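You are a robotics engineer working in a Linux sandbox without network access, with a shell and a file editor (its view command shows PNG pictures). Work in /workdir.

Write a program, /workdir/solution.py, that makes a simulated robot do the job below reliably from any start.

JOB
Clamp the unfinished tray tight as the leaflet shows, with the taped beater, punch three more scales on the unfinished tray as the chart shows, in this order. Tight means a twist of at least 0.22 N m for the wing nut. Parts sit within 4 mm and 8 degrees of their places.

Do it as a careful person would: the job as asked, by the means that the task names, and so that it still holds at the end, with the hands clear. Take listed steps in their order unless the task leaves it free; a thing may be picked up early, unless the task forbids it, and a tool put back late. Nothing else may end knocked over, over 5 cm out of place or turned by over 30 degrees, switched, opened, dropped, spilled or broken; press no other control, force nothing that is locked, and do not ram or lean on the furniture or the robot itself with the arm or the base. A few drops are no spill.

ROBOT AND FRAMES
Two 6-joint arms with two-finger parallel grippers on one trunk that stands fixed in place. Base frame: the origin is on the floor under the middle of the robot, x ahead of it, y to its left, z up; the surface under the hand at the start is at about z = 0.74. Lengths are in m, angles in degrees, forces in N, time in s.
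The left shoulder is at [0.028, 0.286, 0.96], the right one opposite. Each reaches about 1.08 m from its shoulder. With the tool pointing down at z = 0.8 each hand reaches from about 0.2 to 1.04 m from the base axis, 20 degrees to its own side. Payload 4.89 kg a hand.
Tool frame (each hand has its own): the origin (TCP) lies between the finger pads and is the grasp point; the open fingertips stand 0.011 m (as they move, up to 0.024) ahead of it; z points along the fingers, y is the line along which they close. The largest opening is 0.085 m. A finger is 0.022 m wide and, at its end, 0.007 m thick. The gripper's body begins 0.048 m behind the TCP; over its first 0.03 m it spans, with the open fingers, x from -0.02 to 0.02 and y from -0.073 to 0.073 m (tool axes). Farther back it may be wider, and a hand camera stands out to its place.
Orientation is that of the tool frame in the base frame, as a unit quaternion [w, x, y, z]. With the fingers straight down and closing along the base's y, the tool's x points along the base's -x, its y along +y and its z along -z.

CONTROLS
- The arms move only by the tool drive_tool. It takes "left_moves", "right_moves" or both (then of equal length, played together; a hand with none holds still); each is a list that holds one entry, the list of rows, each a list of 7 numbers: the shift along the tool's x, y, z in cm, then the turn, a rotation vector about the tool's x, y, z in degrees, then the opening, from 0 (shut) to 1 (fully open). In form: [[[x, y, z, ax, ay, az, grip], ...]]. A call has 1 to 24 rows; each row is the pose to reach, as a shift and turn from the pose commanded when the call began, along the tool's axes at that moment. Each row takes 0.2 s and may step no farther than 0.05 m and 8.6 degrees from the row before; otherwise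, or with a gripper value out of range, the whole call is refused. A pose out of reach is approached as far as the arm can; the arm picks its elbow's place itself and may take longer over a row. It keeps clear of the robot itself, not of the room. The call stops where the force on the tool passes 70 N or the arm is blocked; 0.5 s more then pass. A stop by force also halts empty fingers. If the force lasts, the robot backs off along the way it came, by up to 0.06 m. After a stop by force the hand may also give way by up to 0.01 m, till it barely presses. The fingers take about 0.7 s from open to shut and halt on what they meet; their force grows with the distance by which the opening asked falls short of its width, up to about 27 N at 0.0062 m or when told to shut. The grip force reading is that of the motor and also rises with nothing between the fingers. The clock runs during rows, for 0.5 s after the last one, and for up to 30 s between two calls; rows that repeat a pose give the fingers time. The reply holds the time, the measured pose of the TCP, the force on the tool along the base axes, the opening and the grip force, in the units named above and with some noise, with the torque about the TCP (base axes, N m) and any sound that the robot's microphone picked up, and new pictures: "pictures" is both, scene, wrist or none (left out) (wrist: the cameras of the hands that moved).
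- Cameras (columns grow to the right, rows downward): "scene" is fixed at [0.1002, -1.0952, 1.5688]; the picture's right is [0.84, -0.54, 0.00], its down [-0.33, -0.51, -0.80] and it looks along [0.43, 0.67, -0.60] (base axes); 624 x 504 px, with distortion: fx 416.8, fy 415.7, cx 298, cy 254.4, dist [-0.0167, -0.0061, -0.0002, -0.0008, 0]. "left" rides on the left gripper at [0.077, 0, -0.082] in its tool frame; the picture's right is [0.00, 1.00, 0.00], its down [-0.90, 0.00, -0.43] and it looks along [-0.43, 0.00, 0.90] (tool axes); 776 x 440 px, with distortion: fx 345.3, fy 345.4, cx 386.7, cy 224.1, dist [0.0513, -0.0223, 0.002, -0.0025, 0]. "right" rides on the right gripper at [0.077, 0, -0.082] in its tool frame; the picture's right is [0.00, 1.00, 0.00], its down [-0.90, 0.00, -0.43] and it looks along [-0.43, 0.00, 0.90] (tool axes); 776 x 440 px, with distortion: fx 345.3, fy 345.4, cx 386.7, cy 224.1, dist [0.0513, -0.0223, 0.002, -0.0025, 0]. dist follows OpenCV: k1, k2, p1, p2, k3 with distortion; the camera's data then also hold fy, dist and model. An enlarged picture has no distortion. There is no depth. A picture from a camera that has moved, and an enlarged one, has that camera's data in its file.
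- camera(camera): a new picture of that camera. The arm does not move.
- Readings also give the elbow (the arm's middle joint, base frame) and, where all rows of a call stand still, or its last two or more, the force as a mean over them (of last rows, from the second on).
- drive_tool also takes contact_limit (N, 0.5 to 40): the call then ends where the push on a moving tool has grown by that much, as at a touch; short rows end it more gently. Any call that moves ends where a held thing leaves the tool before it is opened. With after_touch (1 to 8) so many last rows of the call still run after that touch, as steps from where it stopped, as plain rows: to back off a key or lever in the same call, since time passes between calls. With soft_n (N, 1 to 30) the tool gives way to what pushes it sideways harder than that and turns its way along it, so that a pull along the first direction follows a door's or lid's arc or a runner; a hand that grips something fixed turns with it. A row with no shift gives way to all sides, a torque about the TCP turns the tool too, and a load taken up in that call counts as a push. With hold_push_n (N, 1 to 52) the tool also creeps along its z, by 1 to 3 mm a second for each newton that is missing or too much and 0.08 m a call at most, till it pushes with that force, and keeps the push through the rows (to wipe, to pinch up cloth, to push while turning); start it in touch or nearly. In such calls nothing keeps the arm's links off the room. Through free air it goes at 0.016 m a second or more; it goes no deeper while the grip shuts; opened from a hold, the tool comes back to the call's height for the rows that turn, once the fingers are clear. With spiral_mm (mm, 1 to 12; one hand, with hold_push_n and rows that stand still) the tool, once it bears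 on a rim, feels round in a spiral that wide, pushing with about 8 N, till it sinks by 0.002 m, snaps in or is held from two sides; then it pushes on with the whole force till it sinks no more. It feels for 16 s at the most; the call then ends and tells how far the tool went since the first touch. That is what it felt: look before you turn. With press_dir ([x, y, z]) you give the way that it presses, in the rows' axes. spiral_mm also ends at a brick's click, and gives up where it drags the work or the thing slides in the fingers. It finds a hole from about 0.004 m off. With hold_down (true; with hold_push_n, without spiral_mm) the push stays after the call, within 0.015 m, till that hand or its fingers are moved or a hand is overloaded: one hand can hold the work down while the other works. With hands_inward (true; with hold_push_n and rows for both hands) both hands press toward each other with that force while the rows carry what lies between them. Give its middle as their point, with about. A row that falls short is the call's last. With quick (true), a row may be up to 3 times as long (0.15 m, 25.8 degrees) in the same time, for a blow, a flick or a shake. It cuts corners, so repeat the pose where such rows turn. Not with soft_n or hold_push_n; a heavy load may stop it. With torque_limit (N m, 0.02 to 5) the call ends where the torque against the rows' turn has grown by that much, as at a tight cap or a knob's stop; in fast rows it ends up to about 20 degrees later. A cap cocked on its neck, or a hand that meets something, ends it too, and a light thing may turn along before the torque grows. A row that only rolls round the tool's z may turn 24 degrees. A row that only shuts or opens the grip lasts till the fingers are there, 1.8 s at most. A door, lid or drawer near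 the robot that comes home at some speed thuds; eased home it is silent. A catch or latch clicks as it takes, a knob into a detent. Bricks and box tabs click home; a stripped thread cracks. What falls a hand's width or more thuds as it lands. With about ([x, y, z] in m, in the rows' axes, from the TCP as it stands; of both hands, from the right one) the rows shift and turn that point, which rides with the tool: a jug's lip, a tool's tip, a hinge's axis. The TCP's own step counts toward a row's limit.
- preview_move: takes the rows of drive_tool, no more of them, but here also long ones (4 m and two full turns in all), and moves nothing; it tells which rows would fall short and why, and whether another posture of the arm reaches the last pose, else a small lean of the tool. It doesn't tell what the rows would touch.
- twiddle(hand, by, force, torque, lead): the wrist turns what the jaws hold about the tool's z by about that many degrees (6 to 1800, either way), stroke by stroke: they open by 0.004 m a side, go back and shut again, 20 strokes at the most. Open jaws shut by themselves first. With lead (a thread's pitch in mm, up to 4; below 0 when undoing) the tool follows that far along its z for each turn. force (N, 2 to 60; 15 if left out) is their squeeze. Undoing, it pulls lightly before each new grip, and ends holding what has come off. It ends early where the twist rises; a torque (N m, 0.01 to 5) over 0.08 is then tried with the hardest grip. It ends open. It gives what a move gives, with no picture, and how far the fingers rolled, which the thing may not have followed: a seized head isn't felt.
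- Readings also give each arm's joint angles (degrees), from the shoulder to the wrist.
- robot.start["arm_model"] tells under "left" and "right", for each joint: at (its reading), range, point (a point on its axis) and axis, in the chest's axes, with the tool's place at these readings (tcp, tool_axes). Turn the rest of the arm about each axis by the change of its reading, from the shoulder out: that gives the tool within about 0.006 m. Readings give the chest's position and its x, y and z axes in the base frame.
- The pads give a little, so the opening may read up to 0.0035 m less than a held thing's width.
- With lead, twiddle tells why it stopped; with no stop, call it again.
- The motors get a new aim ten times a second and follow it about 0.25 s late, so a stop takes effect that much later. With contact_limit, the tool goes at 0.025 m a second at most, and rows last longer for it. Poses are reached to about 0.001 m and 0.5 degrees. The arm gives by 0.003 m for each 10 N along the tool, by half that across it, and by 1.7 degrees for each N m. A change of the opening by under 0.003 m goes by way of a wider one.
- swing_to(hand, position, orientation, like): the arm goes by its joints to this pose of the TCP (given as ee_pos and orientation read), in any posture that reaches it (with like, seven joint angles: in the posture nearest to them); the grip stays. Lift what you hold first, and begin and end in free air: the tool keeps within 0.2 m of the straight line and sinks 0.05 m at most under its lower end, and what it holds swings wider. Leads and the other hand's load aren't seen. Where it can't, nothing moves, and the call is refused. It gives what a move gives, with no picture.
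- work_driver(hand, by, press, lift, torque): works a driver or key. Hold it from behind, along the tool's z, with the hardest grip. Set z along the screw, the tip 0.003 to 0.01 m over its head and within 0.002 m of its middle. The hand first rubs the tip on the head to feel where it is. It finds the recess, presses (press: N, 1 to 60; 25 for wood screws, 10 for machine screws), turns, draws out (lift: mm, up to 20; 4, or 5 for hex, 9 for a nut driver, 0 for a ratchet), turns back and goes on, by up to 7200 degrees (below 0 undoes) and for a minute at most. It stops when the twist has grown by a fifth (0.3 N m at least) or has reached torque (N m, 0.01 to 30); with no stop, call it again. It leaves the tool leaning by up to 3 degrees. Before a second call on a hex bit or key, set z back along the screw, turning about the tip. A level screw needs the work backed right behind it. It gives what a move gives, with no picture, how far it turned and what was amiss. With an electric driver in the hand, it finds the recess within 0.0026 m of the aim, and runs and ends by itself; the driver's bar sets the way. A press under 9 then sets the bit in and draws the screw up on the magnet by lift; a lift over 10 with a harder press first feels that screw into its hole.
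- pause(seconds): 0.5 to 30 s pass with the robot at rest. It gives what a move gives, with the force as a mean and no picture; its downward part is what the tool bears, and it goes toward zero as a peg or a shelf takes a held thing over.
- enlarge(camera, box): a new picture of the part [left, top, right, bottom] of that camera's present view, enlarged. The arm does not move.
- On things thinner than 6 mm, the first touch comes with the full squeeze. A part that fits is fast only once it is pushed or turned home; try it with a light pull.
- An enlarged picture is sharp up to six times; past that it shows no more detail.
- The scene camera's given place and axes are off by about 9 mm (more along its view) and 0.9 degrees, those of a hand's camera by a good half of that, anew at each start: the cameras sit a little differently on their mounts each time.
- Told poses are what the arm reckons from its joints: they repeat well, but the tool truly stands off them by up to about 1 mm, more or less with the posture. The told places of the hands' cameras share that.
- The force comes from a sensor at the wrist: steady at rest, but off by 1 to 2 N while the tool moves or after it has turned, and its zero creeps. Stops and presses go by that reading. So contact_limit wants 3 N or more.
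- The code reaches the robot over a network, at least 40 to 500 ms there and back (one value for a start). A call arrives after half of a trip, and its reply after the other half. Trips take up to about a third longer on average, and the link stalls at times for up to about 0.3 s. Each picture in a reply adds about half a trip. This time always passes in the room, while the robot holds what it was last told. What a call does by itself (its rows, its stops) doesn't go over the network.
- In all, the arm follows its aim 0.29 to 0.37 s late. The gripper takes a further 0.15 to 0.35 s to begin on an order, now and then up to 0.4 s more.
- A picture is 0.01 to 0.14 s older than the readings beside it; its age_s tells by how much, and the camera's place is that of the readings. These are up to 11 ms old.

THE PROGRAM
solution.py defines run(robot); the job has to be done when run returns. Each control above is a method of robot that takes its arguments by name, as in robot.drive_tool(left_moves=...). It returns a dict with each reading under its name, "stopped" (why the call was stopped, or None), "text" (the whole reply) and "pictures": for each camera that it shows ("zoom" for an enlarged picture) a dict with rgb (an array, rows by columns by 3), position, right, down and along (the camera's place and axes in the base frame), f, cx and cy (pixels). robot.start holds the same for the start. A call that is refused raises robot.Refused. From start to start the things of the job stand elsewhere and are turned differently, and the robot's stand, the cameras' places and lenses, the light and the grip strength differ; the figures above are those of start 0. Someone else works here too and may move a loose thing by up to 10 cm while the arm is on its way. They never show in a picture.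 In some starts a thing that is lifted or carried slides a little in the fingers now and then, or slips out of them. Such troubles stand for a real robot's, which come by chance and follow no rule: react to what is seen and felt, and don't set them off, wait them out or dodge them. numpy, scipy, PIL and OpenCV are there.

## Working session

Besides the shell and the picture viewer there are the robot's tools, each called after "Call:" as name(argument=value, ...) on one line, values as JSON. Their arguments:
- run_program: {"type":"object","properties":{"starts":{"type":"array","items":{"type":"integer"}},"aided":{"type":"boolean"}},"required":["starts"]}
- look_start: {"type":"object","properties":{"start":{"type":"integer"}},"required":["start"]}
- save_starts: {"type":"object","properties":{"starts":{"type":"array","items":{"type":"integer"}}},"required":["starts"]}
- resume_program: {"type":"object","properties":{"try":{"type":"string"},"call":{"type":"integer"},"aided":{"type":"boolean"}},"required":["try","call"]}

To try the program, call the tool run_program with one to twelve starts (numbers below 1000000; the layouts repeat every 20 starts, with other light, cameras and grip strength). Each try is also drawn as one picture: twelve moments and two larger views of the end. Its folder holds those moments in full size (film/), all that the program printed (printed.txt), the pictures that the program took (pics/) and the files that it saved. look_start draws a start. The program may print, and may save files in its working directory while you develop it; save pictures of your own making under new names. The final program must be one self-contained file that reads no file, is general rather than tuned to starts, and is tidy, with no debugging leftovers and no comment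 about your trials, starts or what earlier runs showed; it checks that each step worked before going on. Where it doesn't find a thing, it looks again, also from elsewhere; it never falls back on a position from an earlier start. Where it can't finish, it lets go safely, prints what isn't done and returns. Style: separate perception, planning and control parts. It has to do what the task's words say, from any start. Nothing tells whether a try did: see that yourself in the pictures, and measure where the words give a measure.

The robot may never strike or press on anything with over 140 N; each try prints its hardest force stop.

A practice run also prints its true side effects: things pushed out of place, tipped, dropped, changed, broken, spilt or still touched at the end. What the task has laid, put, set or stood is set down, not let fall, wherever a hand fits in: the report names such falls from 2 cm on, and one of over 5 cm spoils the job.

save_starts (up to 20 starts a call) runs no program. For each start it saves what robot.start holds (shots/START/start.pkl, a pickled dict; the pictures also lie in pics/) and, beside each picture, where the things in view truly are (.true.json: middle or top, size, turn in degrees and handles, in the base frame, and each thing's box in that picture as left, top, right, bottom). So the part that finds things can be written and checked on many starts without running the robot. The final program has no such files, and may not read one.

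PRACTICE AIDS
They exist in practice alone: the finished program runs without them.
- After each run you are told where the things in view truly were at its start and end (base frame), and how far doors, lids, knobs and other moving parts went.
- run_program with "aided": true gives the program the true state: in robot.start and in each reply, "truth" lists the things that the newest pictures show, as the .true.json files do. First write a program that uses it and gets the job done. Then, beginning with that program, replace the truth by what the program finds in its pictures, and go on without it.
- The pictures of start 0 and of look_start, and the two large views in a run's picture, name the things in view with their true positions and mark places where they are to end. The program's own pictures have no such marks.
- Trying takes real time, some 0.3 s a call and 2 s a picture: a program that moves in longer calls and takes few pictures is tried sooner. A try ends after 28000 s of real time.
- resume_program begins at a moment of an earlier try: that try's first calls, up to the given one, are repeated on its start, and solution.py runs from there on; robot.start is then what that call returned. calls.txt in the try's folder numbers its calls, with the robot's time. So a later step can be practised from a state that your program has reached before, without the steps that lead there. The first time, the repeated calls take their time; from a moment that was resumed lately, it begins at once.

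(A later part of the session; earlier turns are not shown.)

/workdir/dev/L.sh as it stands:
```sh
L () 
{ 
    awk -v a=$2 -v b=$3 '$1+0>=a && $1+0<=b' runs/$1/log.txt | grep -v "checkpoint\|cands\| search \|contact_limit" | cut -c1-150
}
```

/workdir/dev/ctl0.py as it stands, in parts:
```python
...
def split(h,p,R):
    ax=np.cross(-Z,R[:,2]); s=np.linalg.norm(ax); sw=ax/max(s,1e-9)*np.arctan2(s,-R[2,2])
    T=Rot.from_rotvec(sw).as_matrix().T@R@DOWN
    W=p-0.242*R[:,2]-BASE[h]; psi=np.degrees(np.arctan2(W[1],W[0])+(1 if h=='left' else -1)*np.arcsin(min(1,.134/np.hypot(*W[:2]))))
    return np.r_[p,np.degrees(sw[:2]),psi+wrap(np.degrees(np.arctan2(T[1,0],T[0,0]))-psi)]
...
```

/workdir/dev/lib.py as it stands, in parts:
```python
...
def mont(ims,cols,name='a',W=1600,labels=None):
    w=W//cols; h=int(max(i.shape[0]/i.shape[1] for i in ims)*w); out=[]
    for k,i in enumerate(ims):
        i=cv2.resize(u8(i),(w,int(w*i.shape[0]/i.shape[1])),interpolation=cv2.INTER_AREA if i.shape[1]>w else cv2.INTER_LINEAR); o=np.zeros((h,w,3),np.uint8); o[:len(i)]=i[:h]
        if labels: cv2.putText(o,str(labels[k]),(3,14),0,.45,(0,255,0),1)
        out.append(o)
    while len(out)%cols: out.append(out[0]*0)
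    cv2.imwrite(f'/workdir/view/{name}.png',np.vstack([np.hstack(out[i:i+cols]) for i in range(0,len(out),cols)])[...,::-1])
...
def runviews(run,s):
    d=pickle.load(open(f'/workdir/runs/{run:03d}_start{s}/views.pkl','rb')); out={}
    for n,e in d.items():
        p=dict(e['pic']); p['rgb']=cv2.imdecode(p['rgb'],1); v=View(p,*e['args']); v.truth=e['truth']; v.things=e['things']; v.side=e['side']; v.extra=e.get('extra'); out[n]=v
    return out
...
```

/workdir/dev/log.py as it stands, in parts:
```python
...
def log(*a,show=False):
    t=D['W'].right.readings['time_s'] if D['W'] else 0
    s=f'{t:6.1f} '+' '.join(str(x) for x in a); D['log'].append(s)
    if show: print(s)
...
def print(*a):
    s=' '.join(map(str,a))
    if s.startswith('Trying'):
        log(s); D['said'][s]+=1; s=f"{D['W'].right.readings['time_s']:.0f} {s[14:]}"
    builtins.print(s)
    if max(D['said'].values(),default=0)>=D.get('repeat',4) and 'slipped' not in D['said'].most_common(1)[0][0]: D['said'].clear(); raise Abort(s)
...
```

```bash
cd /workdir; cat src/b6_cuts.py; sed -n 1,157p src/b1_fit.py
```

```text
# ---- The tools at work, and their cuts -------------------------------------------------


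def tie_to_tray(view, tray):
    """Shift a view so that the chasing shows exactly where the tray is believed to be."""
    offsets = lattice(((-0.005, 0.005), (-0.005, 0.005), (0, 0)), (21, 21, 1))
    pixels = view.project(moved(tray, np.vstack(FIELD + RINGS)) + offsets[:, None])
    lines = line_map(view, view.on_level([np.array(view.rgb.shape[1::-1]) / 2], tray[2, 3] + tray_height(0))[0])
    hits = sample(lines, pixels).sum(1) / (sample(view.clear, pixels).sum(1) + 30)
    rough = shift(offsets[hits.argmax()]) @ tray
    seen = fit(SHAPES["chasing"], rough, [view], (0.0012, 0.0008), np.array([0.003, 0.003, 0, 0, 0, 0]))
    view.pose = tray @ inverse(seen) @ view.pose


def locate_beater(pose, view):
    """The held beater's pose, by its tape, however a blow has turned it. None if the tape does not show."""
    starts = [view.tool @ shift(slide, 0, 0) @ turn(Y, pitch) @ inverse(view.tool) @ pose
              for pitch in (0, -12, 12, -25, 25) for slide in (0, -0.015)]
    fits = [fit(SHAPES["tape"], start, [view], COARSE + FINE, BETWEEN_PADS, view.tool) for start in starts]
    score, seen = ranked((likeness(SHAPES["tape"], one, [view]), one) for one in fits)[0]
    return seen if score > 0.3 else None


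def flanks(radius):
    return box((0,), (-radius, radius), (0.028, 0.030, 0.032, 0.034))


# The borders by which the held punch is known from either side: (colour, points on it, points beside it).
FRONT_MARKS = [("orange", arc(0.0054, 0.0268), arc(0.0054, 0.0238)),
               ("orange", flanks(0.0060), flanks(0.0074)),
               ("orange", arc(0.0052, 0.0675), arc(0.0052, 0.0695)),
               ("black", arc(0.0056, 0.0925), arc(0.0056, 0.0945)),
               ("black", arc(-0.0063, PUNCH_LENGTH), arc(-0.0049, PUNCH_LENGTH))]
BACK_MARKS = [("orange", arc(-0.0058, 0.0253), arc(-0.0058, 0.0241)),
              ("orange", flanks(0.0062), flanks(0.0072))]


def match_marks(marks, pose, view, *passes):
    """How well the punch's marks fit a view at best, and its pose then.

    Each pass gives the reach and the step of a search along x, y and z in mm, and in pitch.
    """
    def shown(cue, points):
        placed = (points - foot) @ turns.as_matrix().transpose(0, 2, 1) + foot + tries[:, None, :3] / 1000
        return sample(blur(view.colour(cue), width), view.project(moved(pose, placed))).mean(1)

    foot, width = 0.025 * Z, 0.0003 / view.pixel_size(place_of(pose))
    for spans in passes:
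        tries = np.array(list(itertools.product(*(np.arange(-far, far + 1e-6, step) for far, step in spans))))
        turns = Rotation.from_rotvec(tries[:, 3:] * Y, degrees=True)
        scores = np.mean([shown(cue, inner) - shown(cue, outer) for cue, inner, outer in marks], 0)
        *offset, pitch = tries[scores.argmax()]
        pose = pose @ shift(foot + np.array(offset) / 1000) @ turn(Y, pitch) @ shift(-foot)
    return float(scores.max()), pose


def locate_punch(pose, view, slot):
    """How well the punch that stands near a slot fits the other hand's view, and its pose.

    Its colours give the pose; it is then swung about its head till its cutting edge lies on an edge of the
    picture, from which the thin bright cuts are wiped first.
    """
    def sharpness(swung):
        inner, outer = (sample(levels, view.project(moved(swung, arc(radius, 0, np.linspace(-80, 80, 33)))))
                        for radius in (SCALE_RADIUS - 0.0003, SCALE_RADIUS + 0.0003))
        jumps = np.linalg.norm(inner - outer, axis=1)
        return np.mean(jumps / (jumps + 0.2))

    score, pose = match_marks(FRONT_MARKS, raised(pose, slot[2, 3] - pose[2, 3]), view,
                              ((10, 0.5), (1.5, 1.5), (0, 1), (15, 0.5)),
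                              ((0.6, 0.1), (1.6, 0.1), (0, 1), (0.8, 0.1)))
    wiper = np.ones([int(0.0012 / view.pixel_size(place_of(slot))) | 1] * 2)
    levels = np.log(cv2.morphologyEx(view.rgb, cv2.MORPH_OPEN, wiper) + 30)
    head = shift(PUNCH_LENGTH * Z)
    swings = [pose @ head @ turn(Y, pitch) @ inverse(head) for pitch in np.linspace(-1.3, 0.4, 18)]
    return score, max(swings, key=sharpness)


def locate_held_punch(pose, view):
    """The same for the view of the hand that holds it. A camera beyond its head cannot tell."""
    eye = place_of(inverse(pose) @ view.pose)
    if eye[2] > PUNCH_LENGTH + 0.03:
        return 0.0, pose
    return match_marks(BACK_MARKS, pose @ turn(Z, 45 * round(bearing(-eye) / 45)), view,
                       ((0, 1), (5, 0.5), (30, 0.5), (0, 1)), ((0, 1), (0.6, 0.1), (0.6, 0.1), (0, 1)))


def blade_edges(spin):
    """The gouge's outline from behind when turned by this angle, as (points, direction across them, weight)."""
    angles = spin + np.linspace(-88, 88, 45)
    in_front = (abs(wrap(angles)) > 89) | (abs(wrap(180 - angles - spin)) > 89)
    edge = arc(SCALE_RADIUS, 0, angles)
    sides = [edge[pick(edge[:, 1])] + np.outer(np.linspace(0.0005, 0.012, 14), Z) for pick in (np.argmin, np.argmax)]
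    return [(edge[in_front & (abs(wrap(angles, 180)) < 65)], Z, 1.0)] + [(side, Y, 0.5) for side in sides]


def read_spin(pose, views):
    """By what angle the held punch is turned from this pose. Its eight flats square it in the fingers.

    A narrow outline also fits the inner edges of a blade that shows its whole width, so that one is favoured.
    """
    def sharpness(spin):
        total = 0.3 * (spin % 180 == 0)
        for points, across, weight in blade_edges(spin):
            sides, jumps = [points + way * 0.0002 * across + offsets[:, None] for way in (-1, 1)], 0.0
            for view, levels in zip(views, pictures):
                seen = view.tool @ inverse(views[0].tool) @ pose
                first, second = (sample(levels, view.project(moved(seen, side))) for side in sides)
                jumps += np.linalg.norm(first - second, axis=2) / len(views)
            total += weight * np.log(jumps / (jumps + 0.3) + 0.05).mean(1)
        return total.max()

    pictures = [np.log(blur(view.rgb, 1.2) + 30) for view in views]
    offsets = lattice(((0, 0), (-0.0015, 0.0015), (-0.0015, 0.0025)), (1, 16, 21))
    pose = locate_held_punch(pose, views[0])[1]
    return max(range(-135, 181, 45), key=sharpness)


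def cut_width(view, slot):
    """The width of the bright arc near a slot, taken at its flanks; zero if there is none."""
    def profiles(centres, angles, offsets):
        arcs = (SCALE_RADIUS + offsets)[:, None] * heading(angles)[:, None]
        points = moved(slot, centres[:, None, None] + arcs)
        return sample(grey, view.project(points.reshape(len(centres), -1, 3))).reshape(points.shape[:3])

    grey = view.rgb.mean(2)
    centres = lattice(((-0.003, 0.003), (-0.003, 0.003), (0, 0)), (41, 41, 1))
    levels = profiles(centres, np.linspace(-75, 75, 31), np.array([-9, -2, 0, 2, 9]) / 1e4)
    ridges = np.median(levels[..., 1:4].mean(2) - levels[..., ::4].max(2), axis=1)
    if ridges.max() < 8:
        return 0.0
    offsets = np.linspace(-0.001, 0.001, 41)
    levels = profiles(centres[[ridges.argmax()]], np.r_[-74.0:-39:2, 40:75:2], offsets)[0]
    levels -= np.percentile(levels, 15, axis=1, keepdims=True)
    return float(np.median((levels > levels.max(1, keepdims=True) / 2).mean(1)) * np.ptp(offsets))


# ---- Fitting a shape's outline to pictures --------------------------------------------

LEVEL = np.array([0.02, 0.02, 0, 0, 0, 0.5])
BETWEEN_PADS = np.array([0.01, 0.001, 0.01, 0, 0.2, 0])
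FREE = np.array([0.02, 0.02, 0.02, 0.3, 0.3, 0.5])


class Shape:
    """What a thing looks like: convex solids of a colour each, and curves ("edge" or bright "line").

    Of a shiny bar only the upper face shows its own colour; its sides mirror what it lies on.
    """

    def __init__(self, solids=(), curves=(), spacing=0.002, shiny_bar=False):
        self.solids, self.spacing, self.shiny_bar = solids, spacing, shiny_bar
        self.curves = {}
        for cue in {cue for _, cue in curves}:
            lines = [line for line, its_cue in curves if its_cue == cue]
            self.curves[cue] = (np.vstack(lines), unit(np.vstack([np.gradient(p, axis=0) for p in lines])))

    def outline(self, pose, view, with_curves=True, masked=True):
        """The outline as seen: a list of (cue, points in the thing's frame, normals in the picture)."""
        parts, hulls = [], []
        for corners, cue in self.solids:
            if self.shiny_bar:
                corners = corners[corners @ unit(pose[2, :3] ** 9) > (corners @ unit(pose[2, :3] ** 9)).mean()]
            pixels = view.project(moved(pose, corners))
            order = cv2.convexHull(pixels.astype(np.float32), returnPoints=False)[:, 0]
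            loop = np.r_[order, order[0]]
            sides = np.diff(pixels[loop], axis=0)
            normals = unit(sides[:, ::-1] * [1, -1])
            lengths = np.r_[0, np.cumsum(np.linalg.norm(np.diff(corners[loop], axis=0), axis=1))]
            marks = np.arange(self.spacing / 2, lengths[-1], self.spacing)
            points = np.stack([np.interp(marks, lengths, axis) for axis in corners[loop].T], 1)
            parts.append((cue, points, normals[np.searchsorted(lengths, marks) - 1]))
            hulls.append((normals, (normals * pixels[order]).sum(1)))
        for cue, (points, tangents) in self.curves.items() if with_curves else ():
            along = view.project(moved(pose, points + 1e-4 * tangents)) - view.project(moved(pose, points))
            parts.append((cue, points, unit(along[:, ::-1] * [1, -1])))
        seen = []
        for k, (cue, points, normals) in enumerate(parts):
            placed = moved(pose, points)
            pixels = view.project(placed)
            keep = (sample(view.clear, pixels[None])[0] >= 0.99 * masked) & (view.depth(placed) > 0.02)
            for j, (planes, offsets) in enumerate(hulls):
                if j != k and k < len(hulls) and (j < k or parts[j][0] == cue):
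                    keep &= (pixels @ planes.T - offsets).max(1) > 1.5
            if keep.any():
                seen.append((cue, points[keep], normals[keep]))
        return seen


class TapedBar(Shape):
    """A bar along x with blue tape round it. Of each border of the tape, the half that faces the camera shows."""

    def outline(self, pose, view, with_curves=True, masked=True):
        tape, eye = self.solids[0][0], moved(inverse(pose), place_of(view.pose))
        middle, half = tape.mean(0), np.ptp(tape, axis=0) / 2
        parts = super().outline(pose, view, with_curves, masked)
        for points in (points for cue, points, _ in parts if cue == "blue"):
            outward = (points - middle) * [0, 1, 1]
            at_end = abs(points[:, 0] - middle[0]) > half[0] - 1e-6
            hidden = at_end & ((outward / half ** 2 * (eye - points)).sum(1) < 0)
            points[hidden] -= 2 * outward[hidden]
        return parts


def across(view, image, pixels, normals, offsets):
    """An image's values along the outline's normals, averaged over a short stretch of the outline."""
    places = pixels[:, None] + offsets[..., None] * normals[:, None]
    along = normals[:, None, ::-1] * [1.2, -1.2]
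    values = sum(sample(image, places + k * along) for k in (-1, 0, 1)) / 3
    return values, sample(view.clear, places) > 0.99


def cue_strength(view, cue, pixels, normals, offsets, width):
    """How strongly the cue shows at each offset along each normal; width is its blur, in offsets."""
    def smooth(rows, sigma):
        return cv2.GaussianBlur(rows, (int(3 * sigma) * 2 + 3, 1), sigma, borderType=cv2.BORDER_REPLICATE)

    values, clear = across(view, view.colour(cue) if cue in COLOURS else view.rgb, pixels, normals, offsets)
    if cue == "line":
        level = np.log(values.mean(2) + 25)
        strength = 12 * (smooth(level, width) - smooth(level, 2.2 * width))
    elif cue == "edge":
        level = np.log(smooth(values, width) + 30)
        slope = np.gradient(level - 0.6 * level.mean(2, keepdims=True), axis=1)
        strength = 12 * width * np.linalg.norm(slope, axis=2)
    else:
        strength = -3 * width * np.gradient(smooth(values, width), axis=1)
    strength = np.maximum(strength, 0) * (smooth(clear.astype(np.float32), 2 * width) > 0.98)
    return strength / (strength.max(1, keepdims=True) + 0.25)


def fit_once(shape, pose, views, reach, freedom, pivot, fine):
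    """Move the pose so that its outline falls on what the pictures show within reach of it."""
    steps = np.linspace(-1.25, 1.25, 51)
    nudges = [pivot @ screw(1e-4 * row) @ inverse(pivot) @ pose for row in np.diag(freedom)]
    slopes, strengths = [], []
    for view in views:
        for cue, points, normals in shape.outline(pose, view, fine):
            placed = moved(pose, points)
            pixels = view.project(placed)
            span = np.maximum(reach * view.focal[0] / view.depth(placed), 3.0)[:, None]
            width = max(1.0, 16 / span.mean())
            cue = "edge" if fine and cue in COLOURS else cue
            strengths.append(cue_strength(view, cue, pixels, normals, span * steps, width) ** 3)
            drift = [((view.project(moved(nudge, points)) - pixels) * normals).sum(1) for nudge in nudges]
            slopes.append(np.stack(drift, 1) / span * 1e4)
    if not slopes:
        return pose
    slopes, strengths, change = np.vstack(slopes), np.vstack(strengths), np.zeros(6)
    for window in np.geomspace(0.7, 0.15, 9):
        weights = strengths * np.exp(-0.5 * ((steps - (slopes @ change)[:, None]) / window) ** 2)
        aims = weights @ steps / (weights.sum(1) + 1e-9)
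        weighted = slopes.T * weights.max(1)
        change = np.linalg.solve(weighted @ slopes + 4 * window ** 2 * np.eye(6), weighted @ aims)
    return pivot @ screw(change * freedom) @ inverse(pivot) @ pose


def fit(shape, pose, views, reaches, freedom=LEVEL, pivot=None):
    """Fit in passes of falling reach: by colour first, by sharp edges and curves at the end.

    freedom gives how far the pose may be off along and about the pivot's axes.
    """
    for reach in reaches:
        about = shift(place_of(pose)) @ turn(Z, yaw_of(pose)) if pivot is None else pivot
        pose = fit_once(shape, pose, views, reach, freedom, about, fine=reach < 0.0026)
    return pose


def likeness(shape, pose, views):
    """How much of the shape's outline shows as a border of its colour, from 0 to 1."""
    borders = [np.zeros(12)]
    for view in views:
        step = max(0.0015 / view.pixel_size(place_of(pose)), 1.6)
        for cue, points, normals in shape.outline(pose, view, with_curves=False):
            if cue in COLOURS:
                pixels = view.project(moved(pose, points))
                values, clear = across(view, view.colour(cue), pixels, normals, np.array([[-step, step]]))
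                borders.append((values[:, 0] - values[:, 1])[clear.all(1)])
    return float(np.concatenate(borders).mean())


def contrast(shape, pose, views):
    """How much of the shape's outline stands out in any way from what is behind it, from 0 to 1."""
    borders = [np.zeros(12)]
    for view in views:
        step = max(0.003 / view.pixel_size(place_of(pose)), 2.5)
        for _, points, normals in shape.outline(pose, view, with_curves=False):
            values, clear = across(view, view.rgb, view.project(moved(pose, points)), normals, np.array([[-step, step]]))
            change = uniform_filter1d(np.diff(np.log(values + 30), axis=1)[:, 0], 7, axis=0)
            change -= 0.7 * change.mean(1, keepdims=True)
            borders.append(ramp(np.linalg.norm(change, axis=1), 0.04, 0.12)[clear.all(1)])
    return float(np.concatenate(borders).mean())
```

```bash
cd /workdir/dev; export OMP_NUM_THREADS=1; grep "cut \|strike" ../runs/053_start138/log.txt | awk '{printf "%s:%s%s ", $1,$2,($2=="cut"?"#"$3"="$4:"")}'; echo; cat cuts.py | cut -c1-260; python - <<'E'
from lib import *
V=runviews(53,131); W=runviews(53,138)
ks=[k for k,v in W.items() if v.extra and 'cut' in v.extra]; print(ks)
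mont([V[k].rgb for k in (325,360,365,417)]+[W[k].rgb for k in (439,474,594,ks[-3])],4,labels=[325,360,365,417,439,474,594,ks[-3]],W=2000)
E
```

```text
1056.6:strike 1073.3:strike 1090.5:strike 1092.7:cut#388=0.73 1092.7:cut#388=0.78 1166.6:strike 1183.3:strike 1200.2:strike 1202.5:cut#439=0.68 1202.5:cut#439=0.78 1241.1:strike 1258.0:strike 1275.0:strike 1277.2:cut#474=0.29 1277.2:cut#474=0.83 1280.2:cut#476=0.29 1280.2:cut#476=0.88 1283.7:cut#478=0.29 1283.7:cut#478=0.85 1441.3:cut#550=0.29 1441.3:cut#550=0.88 1444.4:cut#552=0.34 1444.4:cut#552=0.88 1447.8:cut#554=0.29 1447.8:cut#554=0.88 1506.6:strike 1523.2:strike 1525.3:cut#594=0.24 1525.3:cut#594=0.83 1528.3:cut#596=0.29 1528.3:cut#596=0.88 1531.7:cut#598=0.24 1531.7:cut#598=0.83 2016.0:cut#799=0.29 2016.0:cut#799=0.88 2019.1:cut#801=0.29 2019.1:cut#801=0.85 2022.6:cut#803=0.29 2022.6:cut#803=0.88 2245.8:cut#900=0.29 2245.8:cut#900=0.83 2248.9:cut#902=0.32 2248.9:cut#902=0.83 2252.4:cut#904=0.29 2252.4:cut#904=0.88 
from lib import *
run=int(sys.argv[1]); ims=[];L=[]
for d in sorted(glob.glob(f'/workdir/runs/{run:03d}_start*')):
    s=int(d.split('start')[1]); E=pickle.load(open(d+'/views.pkl','rb')); ns=[n for n in E if 'cut' in E[n].get('extra',{})]
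    if not ns: continue
    e=E[ns[-1]]; v=mkview(e); T=[p for k,p in e['things'] if k=='tray'][0]; tie_to_tray(v,T); S=T@slot_pose(2,-8); o=[]
    g=np.stack(np.meshgrid(np.linspace(.02,-.014,340),np.linspace(.02,-.014,340)),-1)[...,::-1]
    ims.append(sample(v.rgb,v.project(moved(S,np.dstack([g,0*g[...,0]]))))); L.append(s); grey=v.rgb.mean(2)
    for r in ROWS:
        c=[]
        for i in(-1,0):
            sl=T@slot_pose(r,FIELD_SPANS[r][0]+i); C=lattice(((-.003,.003),(-.003,.003),(0,0)),(41,41,1))
            P=moved(sl,C[:,None,None]+(SCALE_RADIUS+np.array([-9,-2,0,2,9])/1e4)[:,None]*heading(np.linspace(-75,75,31))[:,None])
            lv=sample(grey,v.project(P.reshape(len(C),-1,3))).reshape(P.shape[:3]); c.append(C[np.mean(np.clip(lv[...,1:4].mean(2)-lv[...,::4].max(2),-20,40),1).argmax()])
        sl=[T@slot_pose(r,FIELD_SPANS[r][0]+i) for i in(-1,0)]
        o.append(f'{((c[0]-c[1])*1000)[:2].round(1)} {cut_width(v,sl[0])*1000:.2f}/{cut_width(v,sl[1])*1000:.2f}'.ljust(24))
    log=open(d+'/log.txt').read()
    import re
    print(s,*o,'blows',log.count(' strike '),'twists',re.findall(r'tighten \d+ (\S+)',log)[-3:])
mont(ims,6,labels=L,W=1600)
[388, 439, 474, 476, 478, 550, 552, 554, 594, 596, 598, 799, 801, 803, 900, 902, 904]
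```

View /workdir/view/a.png

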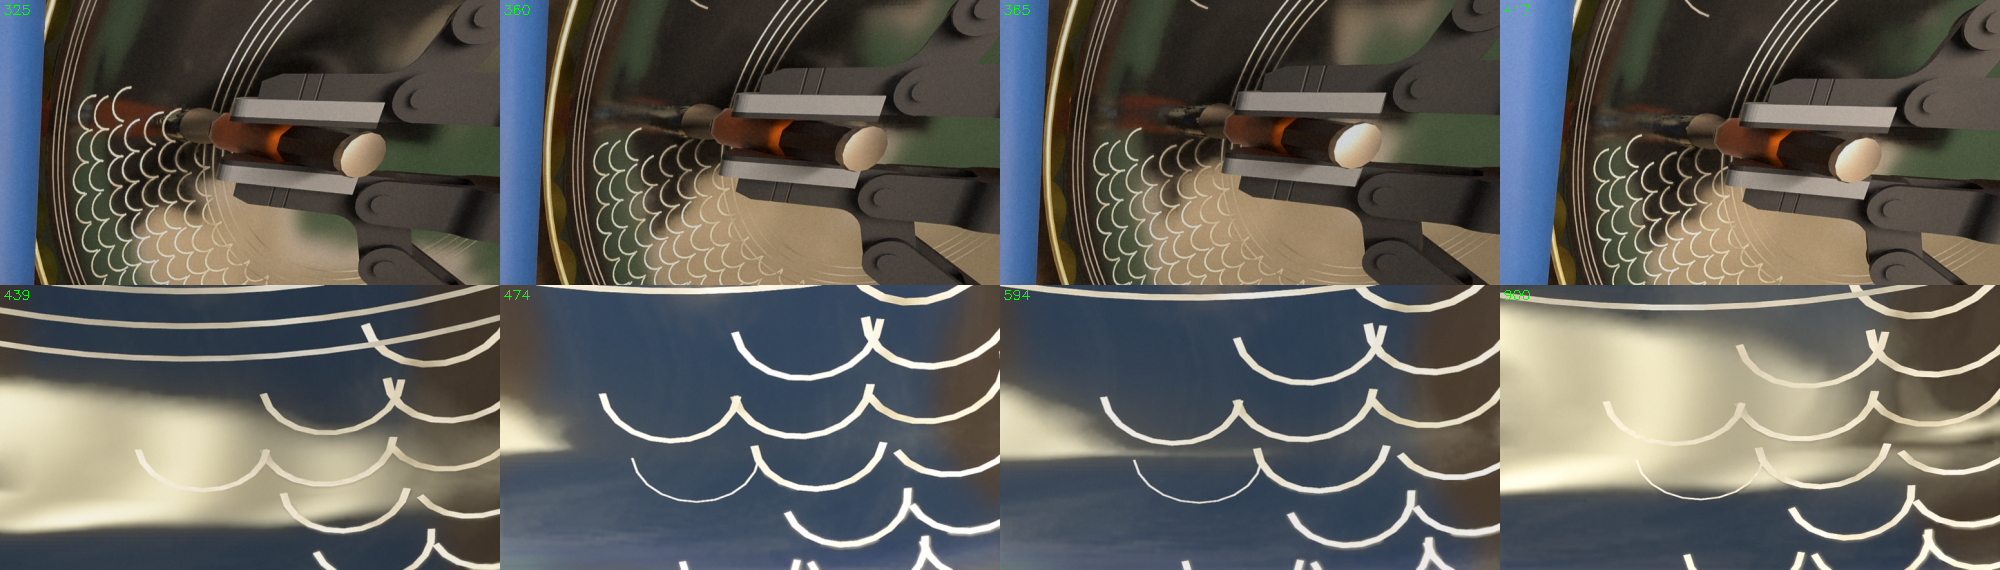

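```bash
cd /workdir/dev; export OMP_NUM_THREADS=1; grep -h "heard" ../runs/053_start138/log.txt | cut -c1-170 | head -20; echo; python cuts.py 53; for r in 048 049 051; do for d in ../runs/${r}_start*; do echo -n "$(basename $d | cut -d_ -f2):$(grep -c ' strike ' $d/log.txt) "; done; echo; done
```

```text
 361.5    call 127 [] stopped in row 13 (right hand): the held thing left the tool; the commanded pose is now the measured one ['heard: thud']

110 [-0.5  0.1] 0.73/0.83    [-0.3  0.5] 0.73/0.83    [0.1 0. ] 0.78/0.88      blows 9 twists ['0.42', '0.46', '0.54']
120 [-1.2  0.4] 0.73/0.78    [ 0.6 -0.9] 0.68/0.78    [-0.1  0.3] 0.78/0.85    blows 9 twists ['0.43', '0.42', '0.42']
131 [ 0.  -0.3] 0.73/0.78    [-1.5  0.7] 0.00/0.85    [-2.3  0.7] 0.00/0.88    blows 4 twists ['0.42', '0.5', '0.42']
132 [-0.4  0. ] 0.73/0.83    [ 0.1 -1.6] 0.68/0.78    [-0.5 -0.9] 0.73/0.83    blows 11 twists ['0.45', '0.44', '0.46']
133 [-0.9  1.2] 0.73/0.83    [ 0.3 -0.3] 0.73/0.83    [ 0.6 -0.3] 0.73/0.88    blows 9 twists ['0.42', '0.42000000000000004', '0.45999999999999996']
134 [-0.1  0.8] 0.73/0.78    [ 0.  -0.6] 0.71/0.83    [0.7 0.5] 0.78/0.83      blows 9 twists ['0.43', '0.45', '0.48']
135 [-0.9  0.5] 0.73/0.78    [-0.3 -0.9] 0.68/0.83    [ 0.2 -0.6] 0.73/0.83    blows 9 twists ['0.44', '0.42000000000000004', '0.51']
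136 [-0.5  0.9] 0.68/0.78    [ 0.1 -0.1] 1.27/0.78    [0.8 0.5] 0.73/0.83      blows 9 twists ['0.43000000000000005', '0.44', '0.44']
137 [-0.9  0.1] 0.73/0.83    [-0.4 -0.8] 0.73/0.83    [0.4 0. ] 0.73/0.88      blows 9 twists ['0.48', '0.44', '0.44']
138 [-0.8  1.5] 0.73/0.39    [-0.3  0.1] 0.00/0.83    [1.4 0.8] 0.29/0.88      blows 11 twists ['0.43000000000000005', '0.43', '0.43']
139 [-0.6  1. ] 0.73/0.41    [-0.1 -0.3] 0.95/0.83    [ 0.8 -0.6] 0.78/0.88    blows 11 twists ['0.42', '0.49', '0.54']
142 [-0.2 -0.1] 0.73/0.83    [ 0.1 -0.6] 0.73/0.83    [-0.1  1.4] 0.78/0.88    blows 9 twists ['0.45', '0.42', '0.43999999999999995']
start80:9 start81:11 start82:9 start83:9 start84:9 start85:9 start86:0 start87:9 start89:9 start90:9 start91:11 start92:9 
start102:27 start104:9 start106:9 start107:9 start109:9 start93:9 start94:9 start95:0 start96:9 start97:14 start98:9 start99:9 
start100:0 start110:0 start115:0 start117:0 start122:0 start124:0 start127:0 start129:0 
```

```bash
cd /workdir; cat src/a1_sizes.py; grep -n "COLOURS" -A22 src/b0_view.py | head -70; . dev/L.sh; L 053_start138 1574 2400 | grep -v "touch\|call\|confirm\|cut " | cut -c1-130
```

```text
def box(x, y, z):
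    """The corners of a box that spans the given ranges."""
    return np.array(list(itertools.product(x, y, z)), float)


def arc(radius, z, angles=np.linspace(-60, 60, 9)):
    return radius * heading(angles) + z * Z


def ring(radius, z, count=24):
    return arc(radius, z, np.arange(count) * 360.0 / count)


# ---- The hand -------------------------------------------------------------------------

FULL_OPENING = 0.085
CAMERA = shift(0.077, 0, -0.082) @ turn(Z, 90) @ turn(X, -25.52)


def tip_reach(opening):
    """How far the fingertips stand ahead of the TCP."""
    return np.sqrt(0.057 ** 2 - (opening / 2 - 0.006) ** 2) - 0.0327


def finger_solids(opening):
    """The corners of the pads, backings, knuckles and links in the tool's frame."""
    half, tip = opening / 2, tip_reach(opening)
    one = [box((-0.011, 0.011), (half, half + 0.008), (tip - 0.038, tip)),
           box((-0.008, 0.008), (half + 0.008, half + 0.016), (tip - 0.040, tip - 0.007)),
           box((-0.015, 0.015), (half + 0.006, half + 0.028), (tip - 0.052, tip - 0.035)),
           np.vstack([box((-0.020, 0.020), (half + 0.002, half + 0.031), (tip - 0.051,)),
                      box((-0.020, 0.020), (0.007, 0.063 + 0.22 * half), (-0.090, -0.075))])]
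    return one + [corners * [1, -1, 1] for corners in one]


# ---- The things: each has its own frame, with the origin in the middle of its foot -----

TABLE = 0.740
BOARD_HALF, BOARD_TOP = (0.109, 0.217), 0.030
STUD_Y, STUD_TOP, HEEL_Y, HEEL_TOP = 0.179, 0.1207, 0.205, 0.087
BLOCK_HALF, BLOCK_TOP, HOLE_FLOOR = 0.032, 0.045, 0.008
PAD_OUTER, PAD_INNER, PAD_TOP = 0.0915, 0.041, 0.014
TRAY_RADIUS, TRAY_TOP = 0.161, 0.042
STRAP_HALF, STRAP_TOP = (0.033, 0.012), 0.012
NUT_SPAN, NUT_TOP = 0.046, 0.0265
BEATER_HALF, BEATER_TOP, BEATER_BALANCE = (0.179, 0.0235), 0.030, np.array([0.027, 0, 0.015])
PUNCH_LENGTH, SLEEVE_RADIUS = 0.096, 0.0066

SCALE_RADIUS, FIELD_BEARING = 0.0064, 25.4
ROW_RADII = 0.0754 + 0.0078 * np.arange(8)
ROW_SLOTS = (36, 40, 43, 47, 51, 55, 59, 62)
FIELD_SPANS = ((-5, 5), (-6, 5), (-7, 6), (-8, 7), (-8, 7), (-10, 7), (-10, 8), (-11, 8))


def tray_height(radius):
    """The height of the tray's inner face over its foot."""
    return np.interp(radius, [0.105, 0.110, 0.115, 0.120, 0.125, 0.130, 0.1426, 0.148, 0.159],
                     [0.011, 0.0119, 0.0129, 0.0142, 0.0159, 0.0182, 0.0267, 0.0327, 0.042])


def on_tray(points):
    return np.c_[points[:, :2], tray_height(np.hypot(points[:, 0], points[:, 1]))]


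def slot_pose(row, index):
    """A scale's place in the tray's frame, x toward the rim. The index falls clockwise."""
    angle = FIELD_BEARING + (index + row % 2 / 2) * 360.0 / ROW_SLOTS[row]
    return turn(Z, angle) @ shift(ROW_RADII[row], 0, tray_height(ROW_RADII[row]))


def scale_arc(slot, count=9, half_angle=75):
    return on_tray(moved(slot, SCALE_RADIUS * heading(np.linspace(-half_angle, half_angle, count))))


25:COLOURS = {
26-    "brass": lambda red, yellow, light: ramp(yellow, 0.10, 0.45) * ramp(red, 0.48, 0.36),
27-    "red": lambda red, yellow, light: ramp(red, 0.12, 0.28) * ramp(yellow, 0.65, 0.40),
28-    "orange": lambda red, yellow, light: ramp(light * red, 18, 40) * ramp(yellow.clip(max=0.9) - 1.7 * red, 0.4, 0.2),
29-    "steel": lambda red, yellow, light: ramp(red + yellow, -0.13, -0.35) * ramp(red + yellow, -1.1, -0.8),
30-    "dull": lambda red, yellow, light: ramp(red + yellow, -0.06, -0.20),
31-    "blue": lambda red, yellow, light: ramp(red + yellow, -0.68, -1.00),
32-    "wood": lambda red, yellow, light: ramp(np.hypot(red, 0.6 * yellow), 0.14, 0.09),
33-    "black": lambda red, yellow, light: ramp(light, 130, 50),
34-}
35-
36-
37-class View:
38-    """A hand camera's picture, and the place from which it was taken."""
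39-
40-    def __init__(self, picture, tool_place, opening, mount=None, wood=None):
41-        self.rgb = np.asarray(picture["rgb"], np.float32)
42-        self.focal = np.array([picture["f"], picture.get("fy", picture["f"])])
43-        self.middle = np.array([picture["cx"], picture["cy"]])
44-        self.distortion = np.array(picture.get("dist", np.zeros(5)), float)
45-        axes = Rotation.from_matrix(np.c_[picture["right"], picture["down"], picture["along"]])
46-        self.tool = shift(tool_place)
47-        self.tool[:3, :3] = axes.as_matrix() @ CAMERA[:3, :3].T
--
109:            self.maps[name] = COLOURS[name](red, yellow, blur(self.rgb[..., 0], 0.9))
110-        return self.maps[name]
111-
112-
113-def meet_level(camera, rays, z):
114-    rays = rays @ camera[:3, :3].T
115-    return camera[:3, 3] + rays * ((z - camera[2, 3]) / np.minimum(rays[:, 2], -1e-3))[:, None]
116-
117-
118-class Grid:
119-    """A map of a level patch: rows go along y, columns along x."""
120-
121-    def __init__(self, low, high, cell):
122-        self.low, self.cell = np.array(low[:2], float), cell
123-        self.xy = np.stack(np.meshgrid(np.arange(low[0], high[0], cell), np.arange(low[1], high[1], cell)), -1)
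124-
125-    def points(self, z):
126-        return np.dstack([self.xy, np.broadcast_to(z, self.xy.shape[:2])])
127-
128-    def places(self, cells, z):
129-        cells = np.atleast_2d(cells)
130-        return np.c_[self.low + cells * self.cell, np.full(len(cells), z)]
131-
1574.2  punch 624 0.61 off [ 0.8 -0.3 -0. ] moved [ 0.5 -0.   0. ] tie [-0.4  0.3] err[-0.3  0.8 -1. ] yaw0.5 tilt 0.5/0 F [-0.6  
1574.2 Trying again: the punch does not come to stand on its place.
1586.9  load 628 punch slid [-0.2 -0.  -0.2] 0.0 err[-0.1  0.4  0.6] yaw0.5 tilt 0.2/0
1598.7 put 633 (690.0,80.5,748.0 y-44.6 t0.0) 
1617.8  load 639 beater slid [ 0.1 -0.3 14.8] 2.3 err[ 0.6 -0.8  0.3] yaw-0.7 tilt 2.0/2
1627.1 put 644 (585.5,198.3,740.0 y-2.4 t0.0) 
1641.1 take 651 beater (565.2,199.2,764.3 y178.1 t179.5) w 0.0467 cost 0 
1646.5 Trying again: the beater slipped out of the fingers.
1683.8  inspect 668 beater 0.80 (586.6,199.0,740.0 y-2.2 t0.0) err[0.6 1.  0. ] yaw-0.2 tilt 0.0/0 
1698.9 take 674 beater (566.2,199.7,763.2 y177.4 t179.9) w 0.0467 cost 0 
1725.2 take 683 punch (683.3,87.3,815.1 y135.8 t125.2) w 0.0125 cost 0 
1727.8  load 685 punch slid [0.2 0.  0.1] 0.0 err[ 0.7 -0.7 -0.3] yaw0.4 tilt 0.0/2
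1730.8  load 687 punch slid [-0.  0. -0.] 0.0 err[ 0.8 -1.5  0.3] yaw0.4 tilt 0.0/2
1730.8  spin 687 0
1738.0 Trying again: the punch slipped out of the fingers.
1762.3  load 697 beater slid [-0.1  0.3  4. ] 6.3 err[-0.4  0.   1.4] yaw0.7 tilt 5.6/6
1771.7 put 702 (585.5,198.3,740.0 y-2.4 t0.0) 
1783.5  inspect 707 punch 0.00 LOST err[ 39.6 -32.7  99.2] yaw-7.5 tilt 0.1/90 
1816.1  inspect 720 punch 0.72 (535.5,-54.7,801.6 y157.8 t90.0) err[ 1.1  0.5 -0.4] yaw-89.2 tilt 90.0/90 
1838.2 take 726 punch (476.9,-30.2,822.5 y156.8 t160.2) w 0.0125 cost 0 
1850.7  load 731 punch slid [0. 0. 0.] 0.0 err[ 0.7 -0.2  0.7] yaw-135.8 tilt 0.4/0
1862.8 put 736 (690.0,80.5,748.0 y-134.8 t0.0) 
1886.1 take 744 beater (565.1,199.4,764.5 y177.1 t179.7) w 0.0467 cost 2 
1911.0 take 752 punch (690.1,81.2,845.5 y90.4 t179.8) w 0.0099 cost 0 
1934.0 take 761 punch (683.7,87.1,815.0 y135.4 t124.9) w 0.0125 cost 0 
1936.5  load 763 punch slid [-0.3 -0.  -0.2] 0.0 err[-1.5  1.3  1.1] yaw-136.1 tilt 0.2/3
1939.6  load 765 punch slid [0. 0. 0.] 0.0 err[-1.3  1.5  1.1] yaw-136.1 tilt 0.2/3
1939.6  spin 765 135
1944.2  load 768 punch slid [-0.  0. -0.] 0.0 err[-1.   1.6  0.8] yaw-1.1 tilt 0.2/3
1956.3 put 773 (690.0,80.5,748.0 y90.1 t0.0) 
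1971.7 take 779 punch (690.0,80.7,846.2 y-135.1 t179.8) w 0.0104 cost 0 
1996.3 take 789 punch (683.5,87.2,815.5 y135.2 t124.2) w 0.0125 cost 0 
1998.9  load 791 punch slid [0.2 0.  0.1] 0.0 err[ 0.9 -1.9  0.2] yaw-0.1 tilt 0.6/3
2002.0  load 793 punch slid [ 0. -0.  0.] 0.0 err[ 1.8 -1.5  0.1] yaw-0.1 tilt 0.6/3
2002.0  spin 793 0
2009.6  load 796 punch slid [-0.1 -0.  -0.1] 0.0 err[-1.  -2.   0.6] yaw-0.7 tilt 0.4/2
2022.6  load 804 beater slid [ 0.6 -0.5  0.2] 0.5 err[-0.2  0.6 -0.3] yaw-0.1 tilt 0.3/0
2033.6  punch 809 0.75 off [1.1 0.5 0.1] moved [ 0.1  0.1 -0.5] tie [-0.3  0. ] err[-0.5  0.  -0. ] yaw0.0 tilt 3.3/3 F [-0.5  0.6
2041.6  punch 814 0.66 off [-0.5 -0.9 -0. ] moved [-0.7 -0.3 -0.2] tie [-0.3  0.1] err[ 0.7  0.7 -1. ] yaw0.1 tilt 0.3/0 F [0.6 0.
2049.4  punch 819 0.65 off [-0.9  0.5 -0. ] moved [-0.3  0.2 -0.1] tie [-0.3  0.1] err[-0.1  1.3 -0. ] yaw0.1 tilt 0.2/0 F [-0.3 -
2057.5  punch 824 0.65 off [0.8 0.5 0. ] moved [ 0.1 -0.3  0.1] tie [-0.3  0.1] err[ 0.3  0.5 -1. ] yaw0.2 tilt 0.6/1 F [-0.5  0.5
2065.6  punch 829 0.63 off [ 0.9  0.5 -0. ] moved [ 0.3  0.1 -0.3] tie [-0.3  0.1] err[ 0.   1.1 -1. ] yaw0.2 tilt 0.1/0 F [-0.1  
2065.6 Trying again: the punch does not come to stand on its place.
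2078.4  load 833 punch slid [-1.2 -0.  -0.9] 0.0 err[-1.1  0.1  0.9] yaw-0.1 tilt 0.1/0
2096.3 put 840 (690.0,80.5,748.0 y-45.1 t0.0) 
2115.5  load 846 beater slid [-0.3 -0.3 -0.1] 0.4 err[ 0.1 -0.7 -0. ] yaw-0.1 tilt 0.6/0
2125.1 put 851 (585.5,198.3,740.0 y-2.4 t0.0) 
2139.7 take 858 beater (567.3,199.4,764.6 y177.7 t179.7) w 0.0467 cost 0 
2145.4 Trying again: the beater slipped out of the fingers.
2183.6  inspect 875 beater 0.80 (587.4,199.0,740.0 y-2.5 t0.0) err[1.4 1.  0. ] yaw0.5 tilt 0.0/0 
2199.0 take 881 beater (567.1,199.4,764.2 y177.5 t179.9) w 0.0467 cost 0 
2226.2 take 890 punch (683.0,87.0,815.3 y134.3 t124.8) w 0.0125 cost 0 
2228.8  load 892 punch slid [ 0.1 -0.   0.1] 0.0 err[ 1.  -1.5  0.8] yaw-0.1 tilt 0.2/1
2231.9  load 894 punch slid [ 0.1 -0.   0.1] 0.0 err[ 0.8 -1.4 -0.3] yaw-0.1 tilt 0.2/1
2231.9  spin 894 0
2239.5  load 897 punch slid [-0.1  0.  -0.1] 0.0 err[-1.3 -1.3  0.2] yaw0.1 tilt 0.2/1
2252.4  load 905 beater slid [ 0.8 -0.2  3.6] 4.4 err[ 0.1  0.3 -0.7] yaw-0.3 tilt 4.2/4
2263.9  punch 910 0.71 off [-2.2  0.   0. ] moved [-1.5 -0.5 -0.4] tie [-0.5  0.2] err[ 0.1  1.2 -0. ] yaw0.2 tilt 0.9/1 F [0.1 0.
2271.9  punch 915 0.69 off [ 0.9 -0.1  0. ] moved [ 1.3  0.2 -0.3] tie [-0.5  0.2] err[ 0.1 -0.  -1. ] yaw0.2 tilt 1.0/1 F [ 0.1 -
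2280.0  punch 920 0.64 off [-1.5  0.2  0. ] moved [-1.8  0.1 -0.1] tie [-0.5  0.2] err[ 0.8  1.4 -0. ] yaw0.2 tilt 0.9/1 F [-0.1  
2288.2  punch 925 0.68 off [ 0.6 -0.4  0. ] moved [ 1.2 -0.3  0. ] tie [-0.5  0.2] err[-0.2  1.  -1. ] yaw0.3 tilt 0.5/0 F [-0.5  
2296.4  punch 930 0.66 off [-1.   0.3 -0. ] moved [-1.   0.3 -0.1] tie [-0.5  0.2] err[ 0.1  1.2 -0. ] yaw-0.1 tilt 0.4/0 F [ 0.4 
2296.4 Trying again: the punch does not come to stand on its place.
2365.2 ABORT
```

```bash
cd /workdir; cd dev; python - <<'E'
import glob,re
for d in sorted(glob.glob('/workdir/runs/0[45][893]_start*')):
    try: log=open(d+'/log.txt').read()
    except: continue
    T={int(l.split()[0]):float(l.split()[1]) for l in open(d+'/calls.txt') if l[0].isdigit()}
    o=[];seen=set()
    for m in re.finditer(r' (strike|cut) (\d+) (\S*)',log):
        n=int(m[2])
        if m[1]=='strike': o.append('%.1f'%(T[n-2]-T[n-3]-(T[n-3]-T[n-4])))
        elif n not in seen and n-2 not in seen: o.append('['+m[3]+']')
        if m[1]=='cut': seen.add(n)
    if o: print(d[14:],int(d.split('start')[1])%20,*o[:22])
E
```

```text
043_start7 7 [0.00] 0.6
043_start8 8 [0.00] 0.4 0.5 0.7 [0.00] 0.7 3.7
048_start80 0 1.3 0.3 0.4 [0.73] 0.5 0.4 0.4 [0.71] 0.4 0.4 0.3 [0.78]
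048_start81 1 0.4 0.7 0.6 [0.68] 0.5 0.4 0.5 [0.68] 0.4 0.4 0.4 [0.00] 0.7 0.4 [0.73]
048_start82 2 0.4 0.4 0.5 [0.73] 0.4 0.4 0.4 [0.71] 0.5 0.4 0.4 [0.73]
048_start83 3 0.4 0.8 0.5 [0.83] 0.6 0.5 0.4 [0.73] 0.4 0.4 0.3 [0.78]
048_start84 4 0.4 0.5 0.5 [0.68] 0.4 1.3 0.3 [0.71] 3.9 0.3 3.7 [0.73]
048_start85 5 0.5 0.5 0.4 [0.68] 0.4 0.4 0.5 [0.68] 1.1 0.6 0.4 [0.73]
048_start87 7 0.4 0.4 0.4 [0.73] 0.4 0.5 0.5 [0.73] 0.6 0.7 0.5 [0.78]
048_start89 9 0.4 0.5 0.4 [0.73] 0.6 0.5 0.3 [0.68] 0.5 0.5 0.3 [0.73]
048_start90 10 0.6 0.6 0.3 [0.73] 0.4 0.4 0.5 [0.78] 3.9 3.6 3.8 [0.85]
048_start91 11 0.8 0.6 0.4 [0.39] 0.4 0.5 [0.73] 0.6 0.5 0.4 [0.73] 0.3 0.3 0.5 [0.73]
048_start92 12 0.5 0.3 1.2 [0.73] 0.5 0.5 1.3 [0.68] 3.6 0.6 3.6 [0.78]
049_start102 2 0.4 0.6 0.4 [0.00] 0.4 0.4 [0.00] 0.4 0.5 [0.00] 0.4 0.5 [0.00] 0.5 0.4 0.4 [0.29] 0.4 0.5 [0.32] 3.8 1.1
049_start104 4 0.5 0.6 0.4 [0.73] 0.6 0.6 0.4 [0.68] 0.4 0.4 0.5 [0.73]
049_start106 6 0.3 0.3 0.5 [0.73] 0.5 0.5 0.6 [0.73] 0.5 0.6 3.7 [0.78]
049_start107 7 0.4 0.5 0.4 [0.73] 0.4 0.5 0.4 [0.68] 0.4 0.5 0.6 [0.78]
049_start109 9 0.6 0.3 0.3 [0.68] 0.3 0.3 0.3 [0.68] 0.6 0.3 0.5 [0.76]
049_start93 13 0.3 1.2 0.3 [0.73] 0.6 0.5 0.5 [0.68] 0.5 0.6 0.5 [0.78]
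049_start94 14 0.4 0.4 0.4 [0.68] 0.4 0.4 0.4 [0.68] 0.5 0.4 0.4 [0.73]
049_start96 16 0.4 0.4 0.5 [0.78] 0.6 0.5 0.4 [0.68] 0.4 3.7 3.8 [0.73]
049_start97 17 0.4 0.3 0.5 [0.71] 0.5 0.5 0.6 [0.68] 0.4 0.4 0.4 0.4 [0.29] 0.4 0.7 [0.29] 3.7 3.7 [0.73]
049_start98 18 1.4 0.7 0.3 [0.73] 0.3 0.3 0.3 [0.73] 0.5 0.3 1.2 [0.78]
049_start99 19 1.2 0.4 0.4 [0.73] 0.7 0.6 3.6 [0.68] 0.4 0.4 0.4 [0.78]
053_start110 10 0.3 0.5 0.5 [0.73] 0.5 0.5 0.3 [0.78] 0.5 0.5 0.5 [0.78]
053_start120 0 0.4 0.3 0.6 [0.73] 0.7 0.5 0.3 [0.73] 0.5 0.5 0.3 [0.78]
053_start131 11 0.7 0.5 0.5 [0.73] 0.5
053_start132 12 0.8 0.4 0.6 [0.34] 0.5 0.3 [0.68] 0.7 0.3 0.5 [0.73] 0.6 4.0 0.3 [0.73]
053_start133 13 0.5 0.4 0.4 [0.93] 0.3 0.3 0.4 [0.68] 0.6 3.8 0.7 [0.73]
053_start134 14 0.5 0.5 0.6 [0.68] 0.5 0.4 0.6 [0.68] 0.4 0.5 0.5 [0.78]
053_start135 15 0.4 1.3 0.5 [0.73] 0.4 0.6 0.4 [0.68] 0.7 0.4 0.4 [0.73]
053_start136 16 0.5 0.6 0.6 [0.71] 0.3 0.4 0.3 [0.68] 0.4 0.4 0.3 [0.73]
053_start137 17 0.6 1.3 0.3 [0.73] 0.6 0.6 0.6 [0.73] 0.4 0.3 0.3 [0.73]
053_start138 18 0.3 0.5 0.5 [0.73] 0.5 0.4 0.5 [0.68] 0.4 0.4 0.5 [0.29] [0.29] 0.3 0.4 [0.24] [0.29] [0.29]
053_start139 19 0.5 0.4 0.6 [0.39] 0.5 0.3 [0.73] 0.3 0.5 0.3 [0.68] 0.6 0.5 0.3 [0.78]
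053_start142 2 0.6 0.4 0.6 [0.73] 0.5 0.3 0.4 [0.73] 0.5 3.8 3.7 [0.78]
```

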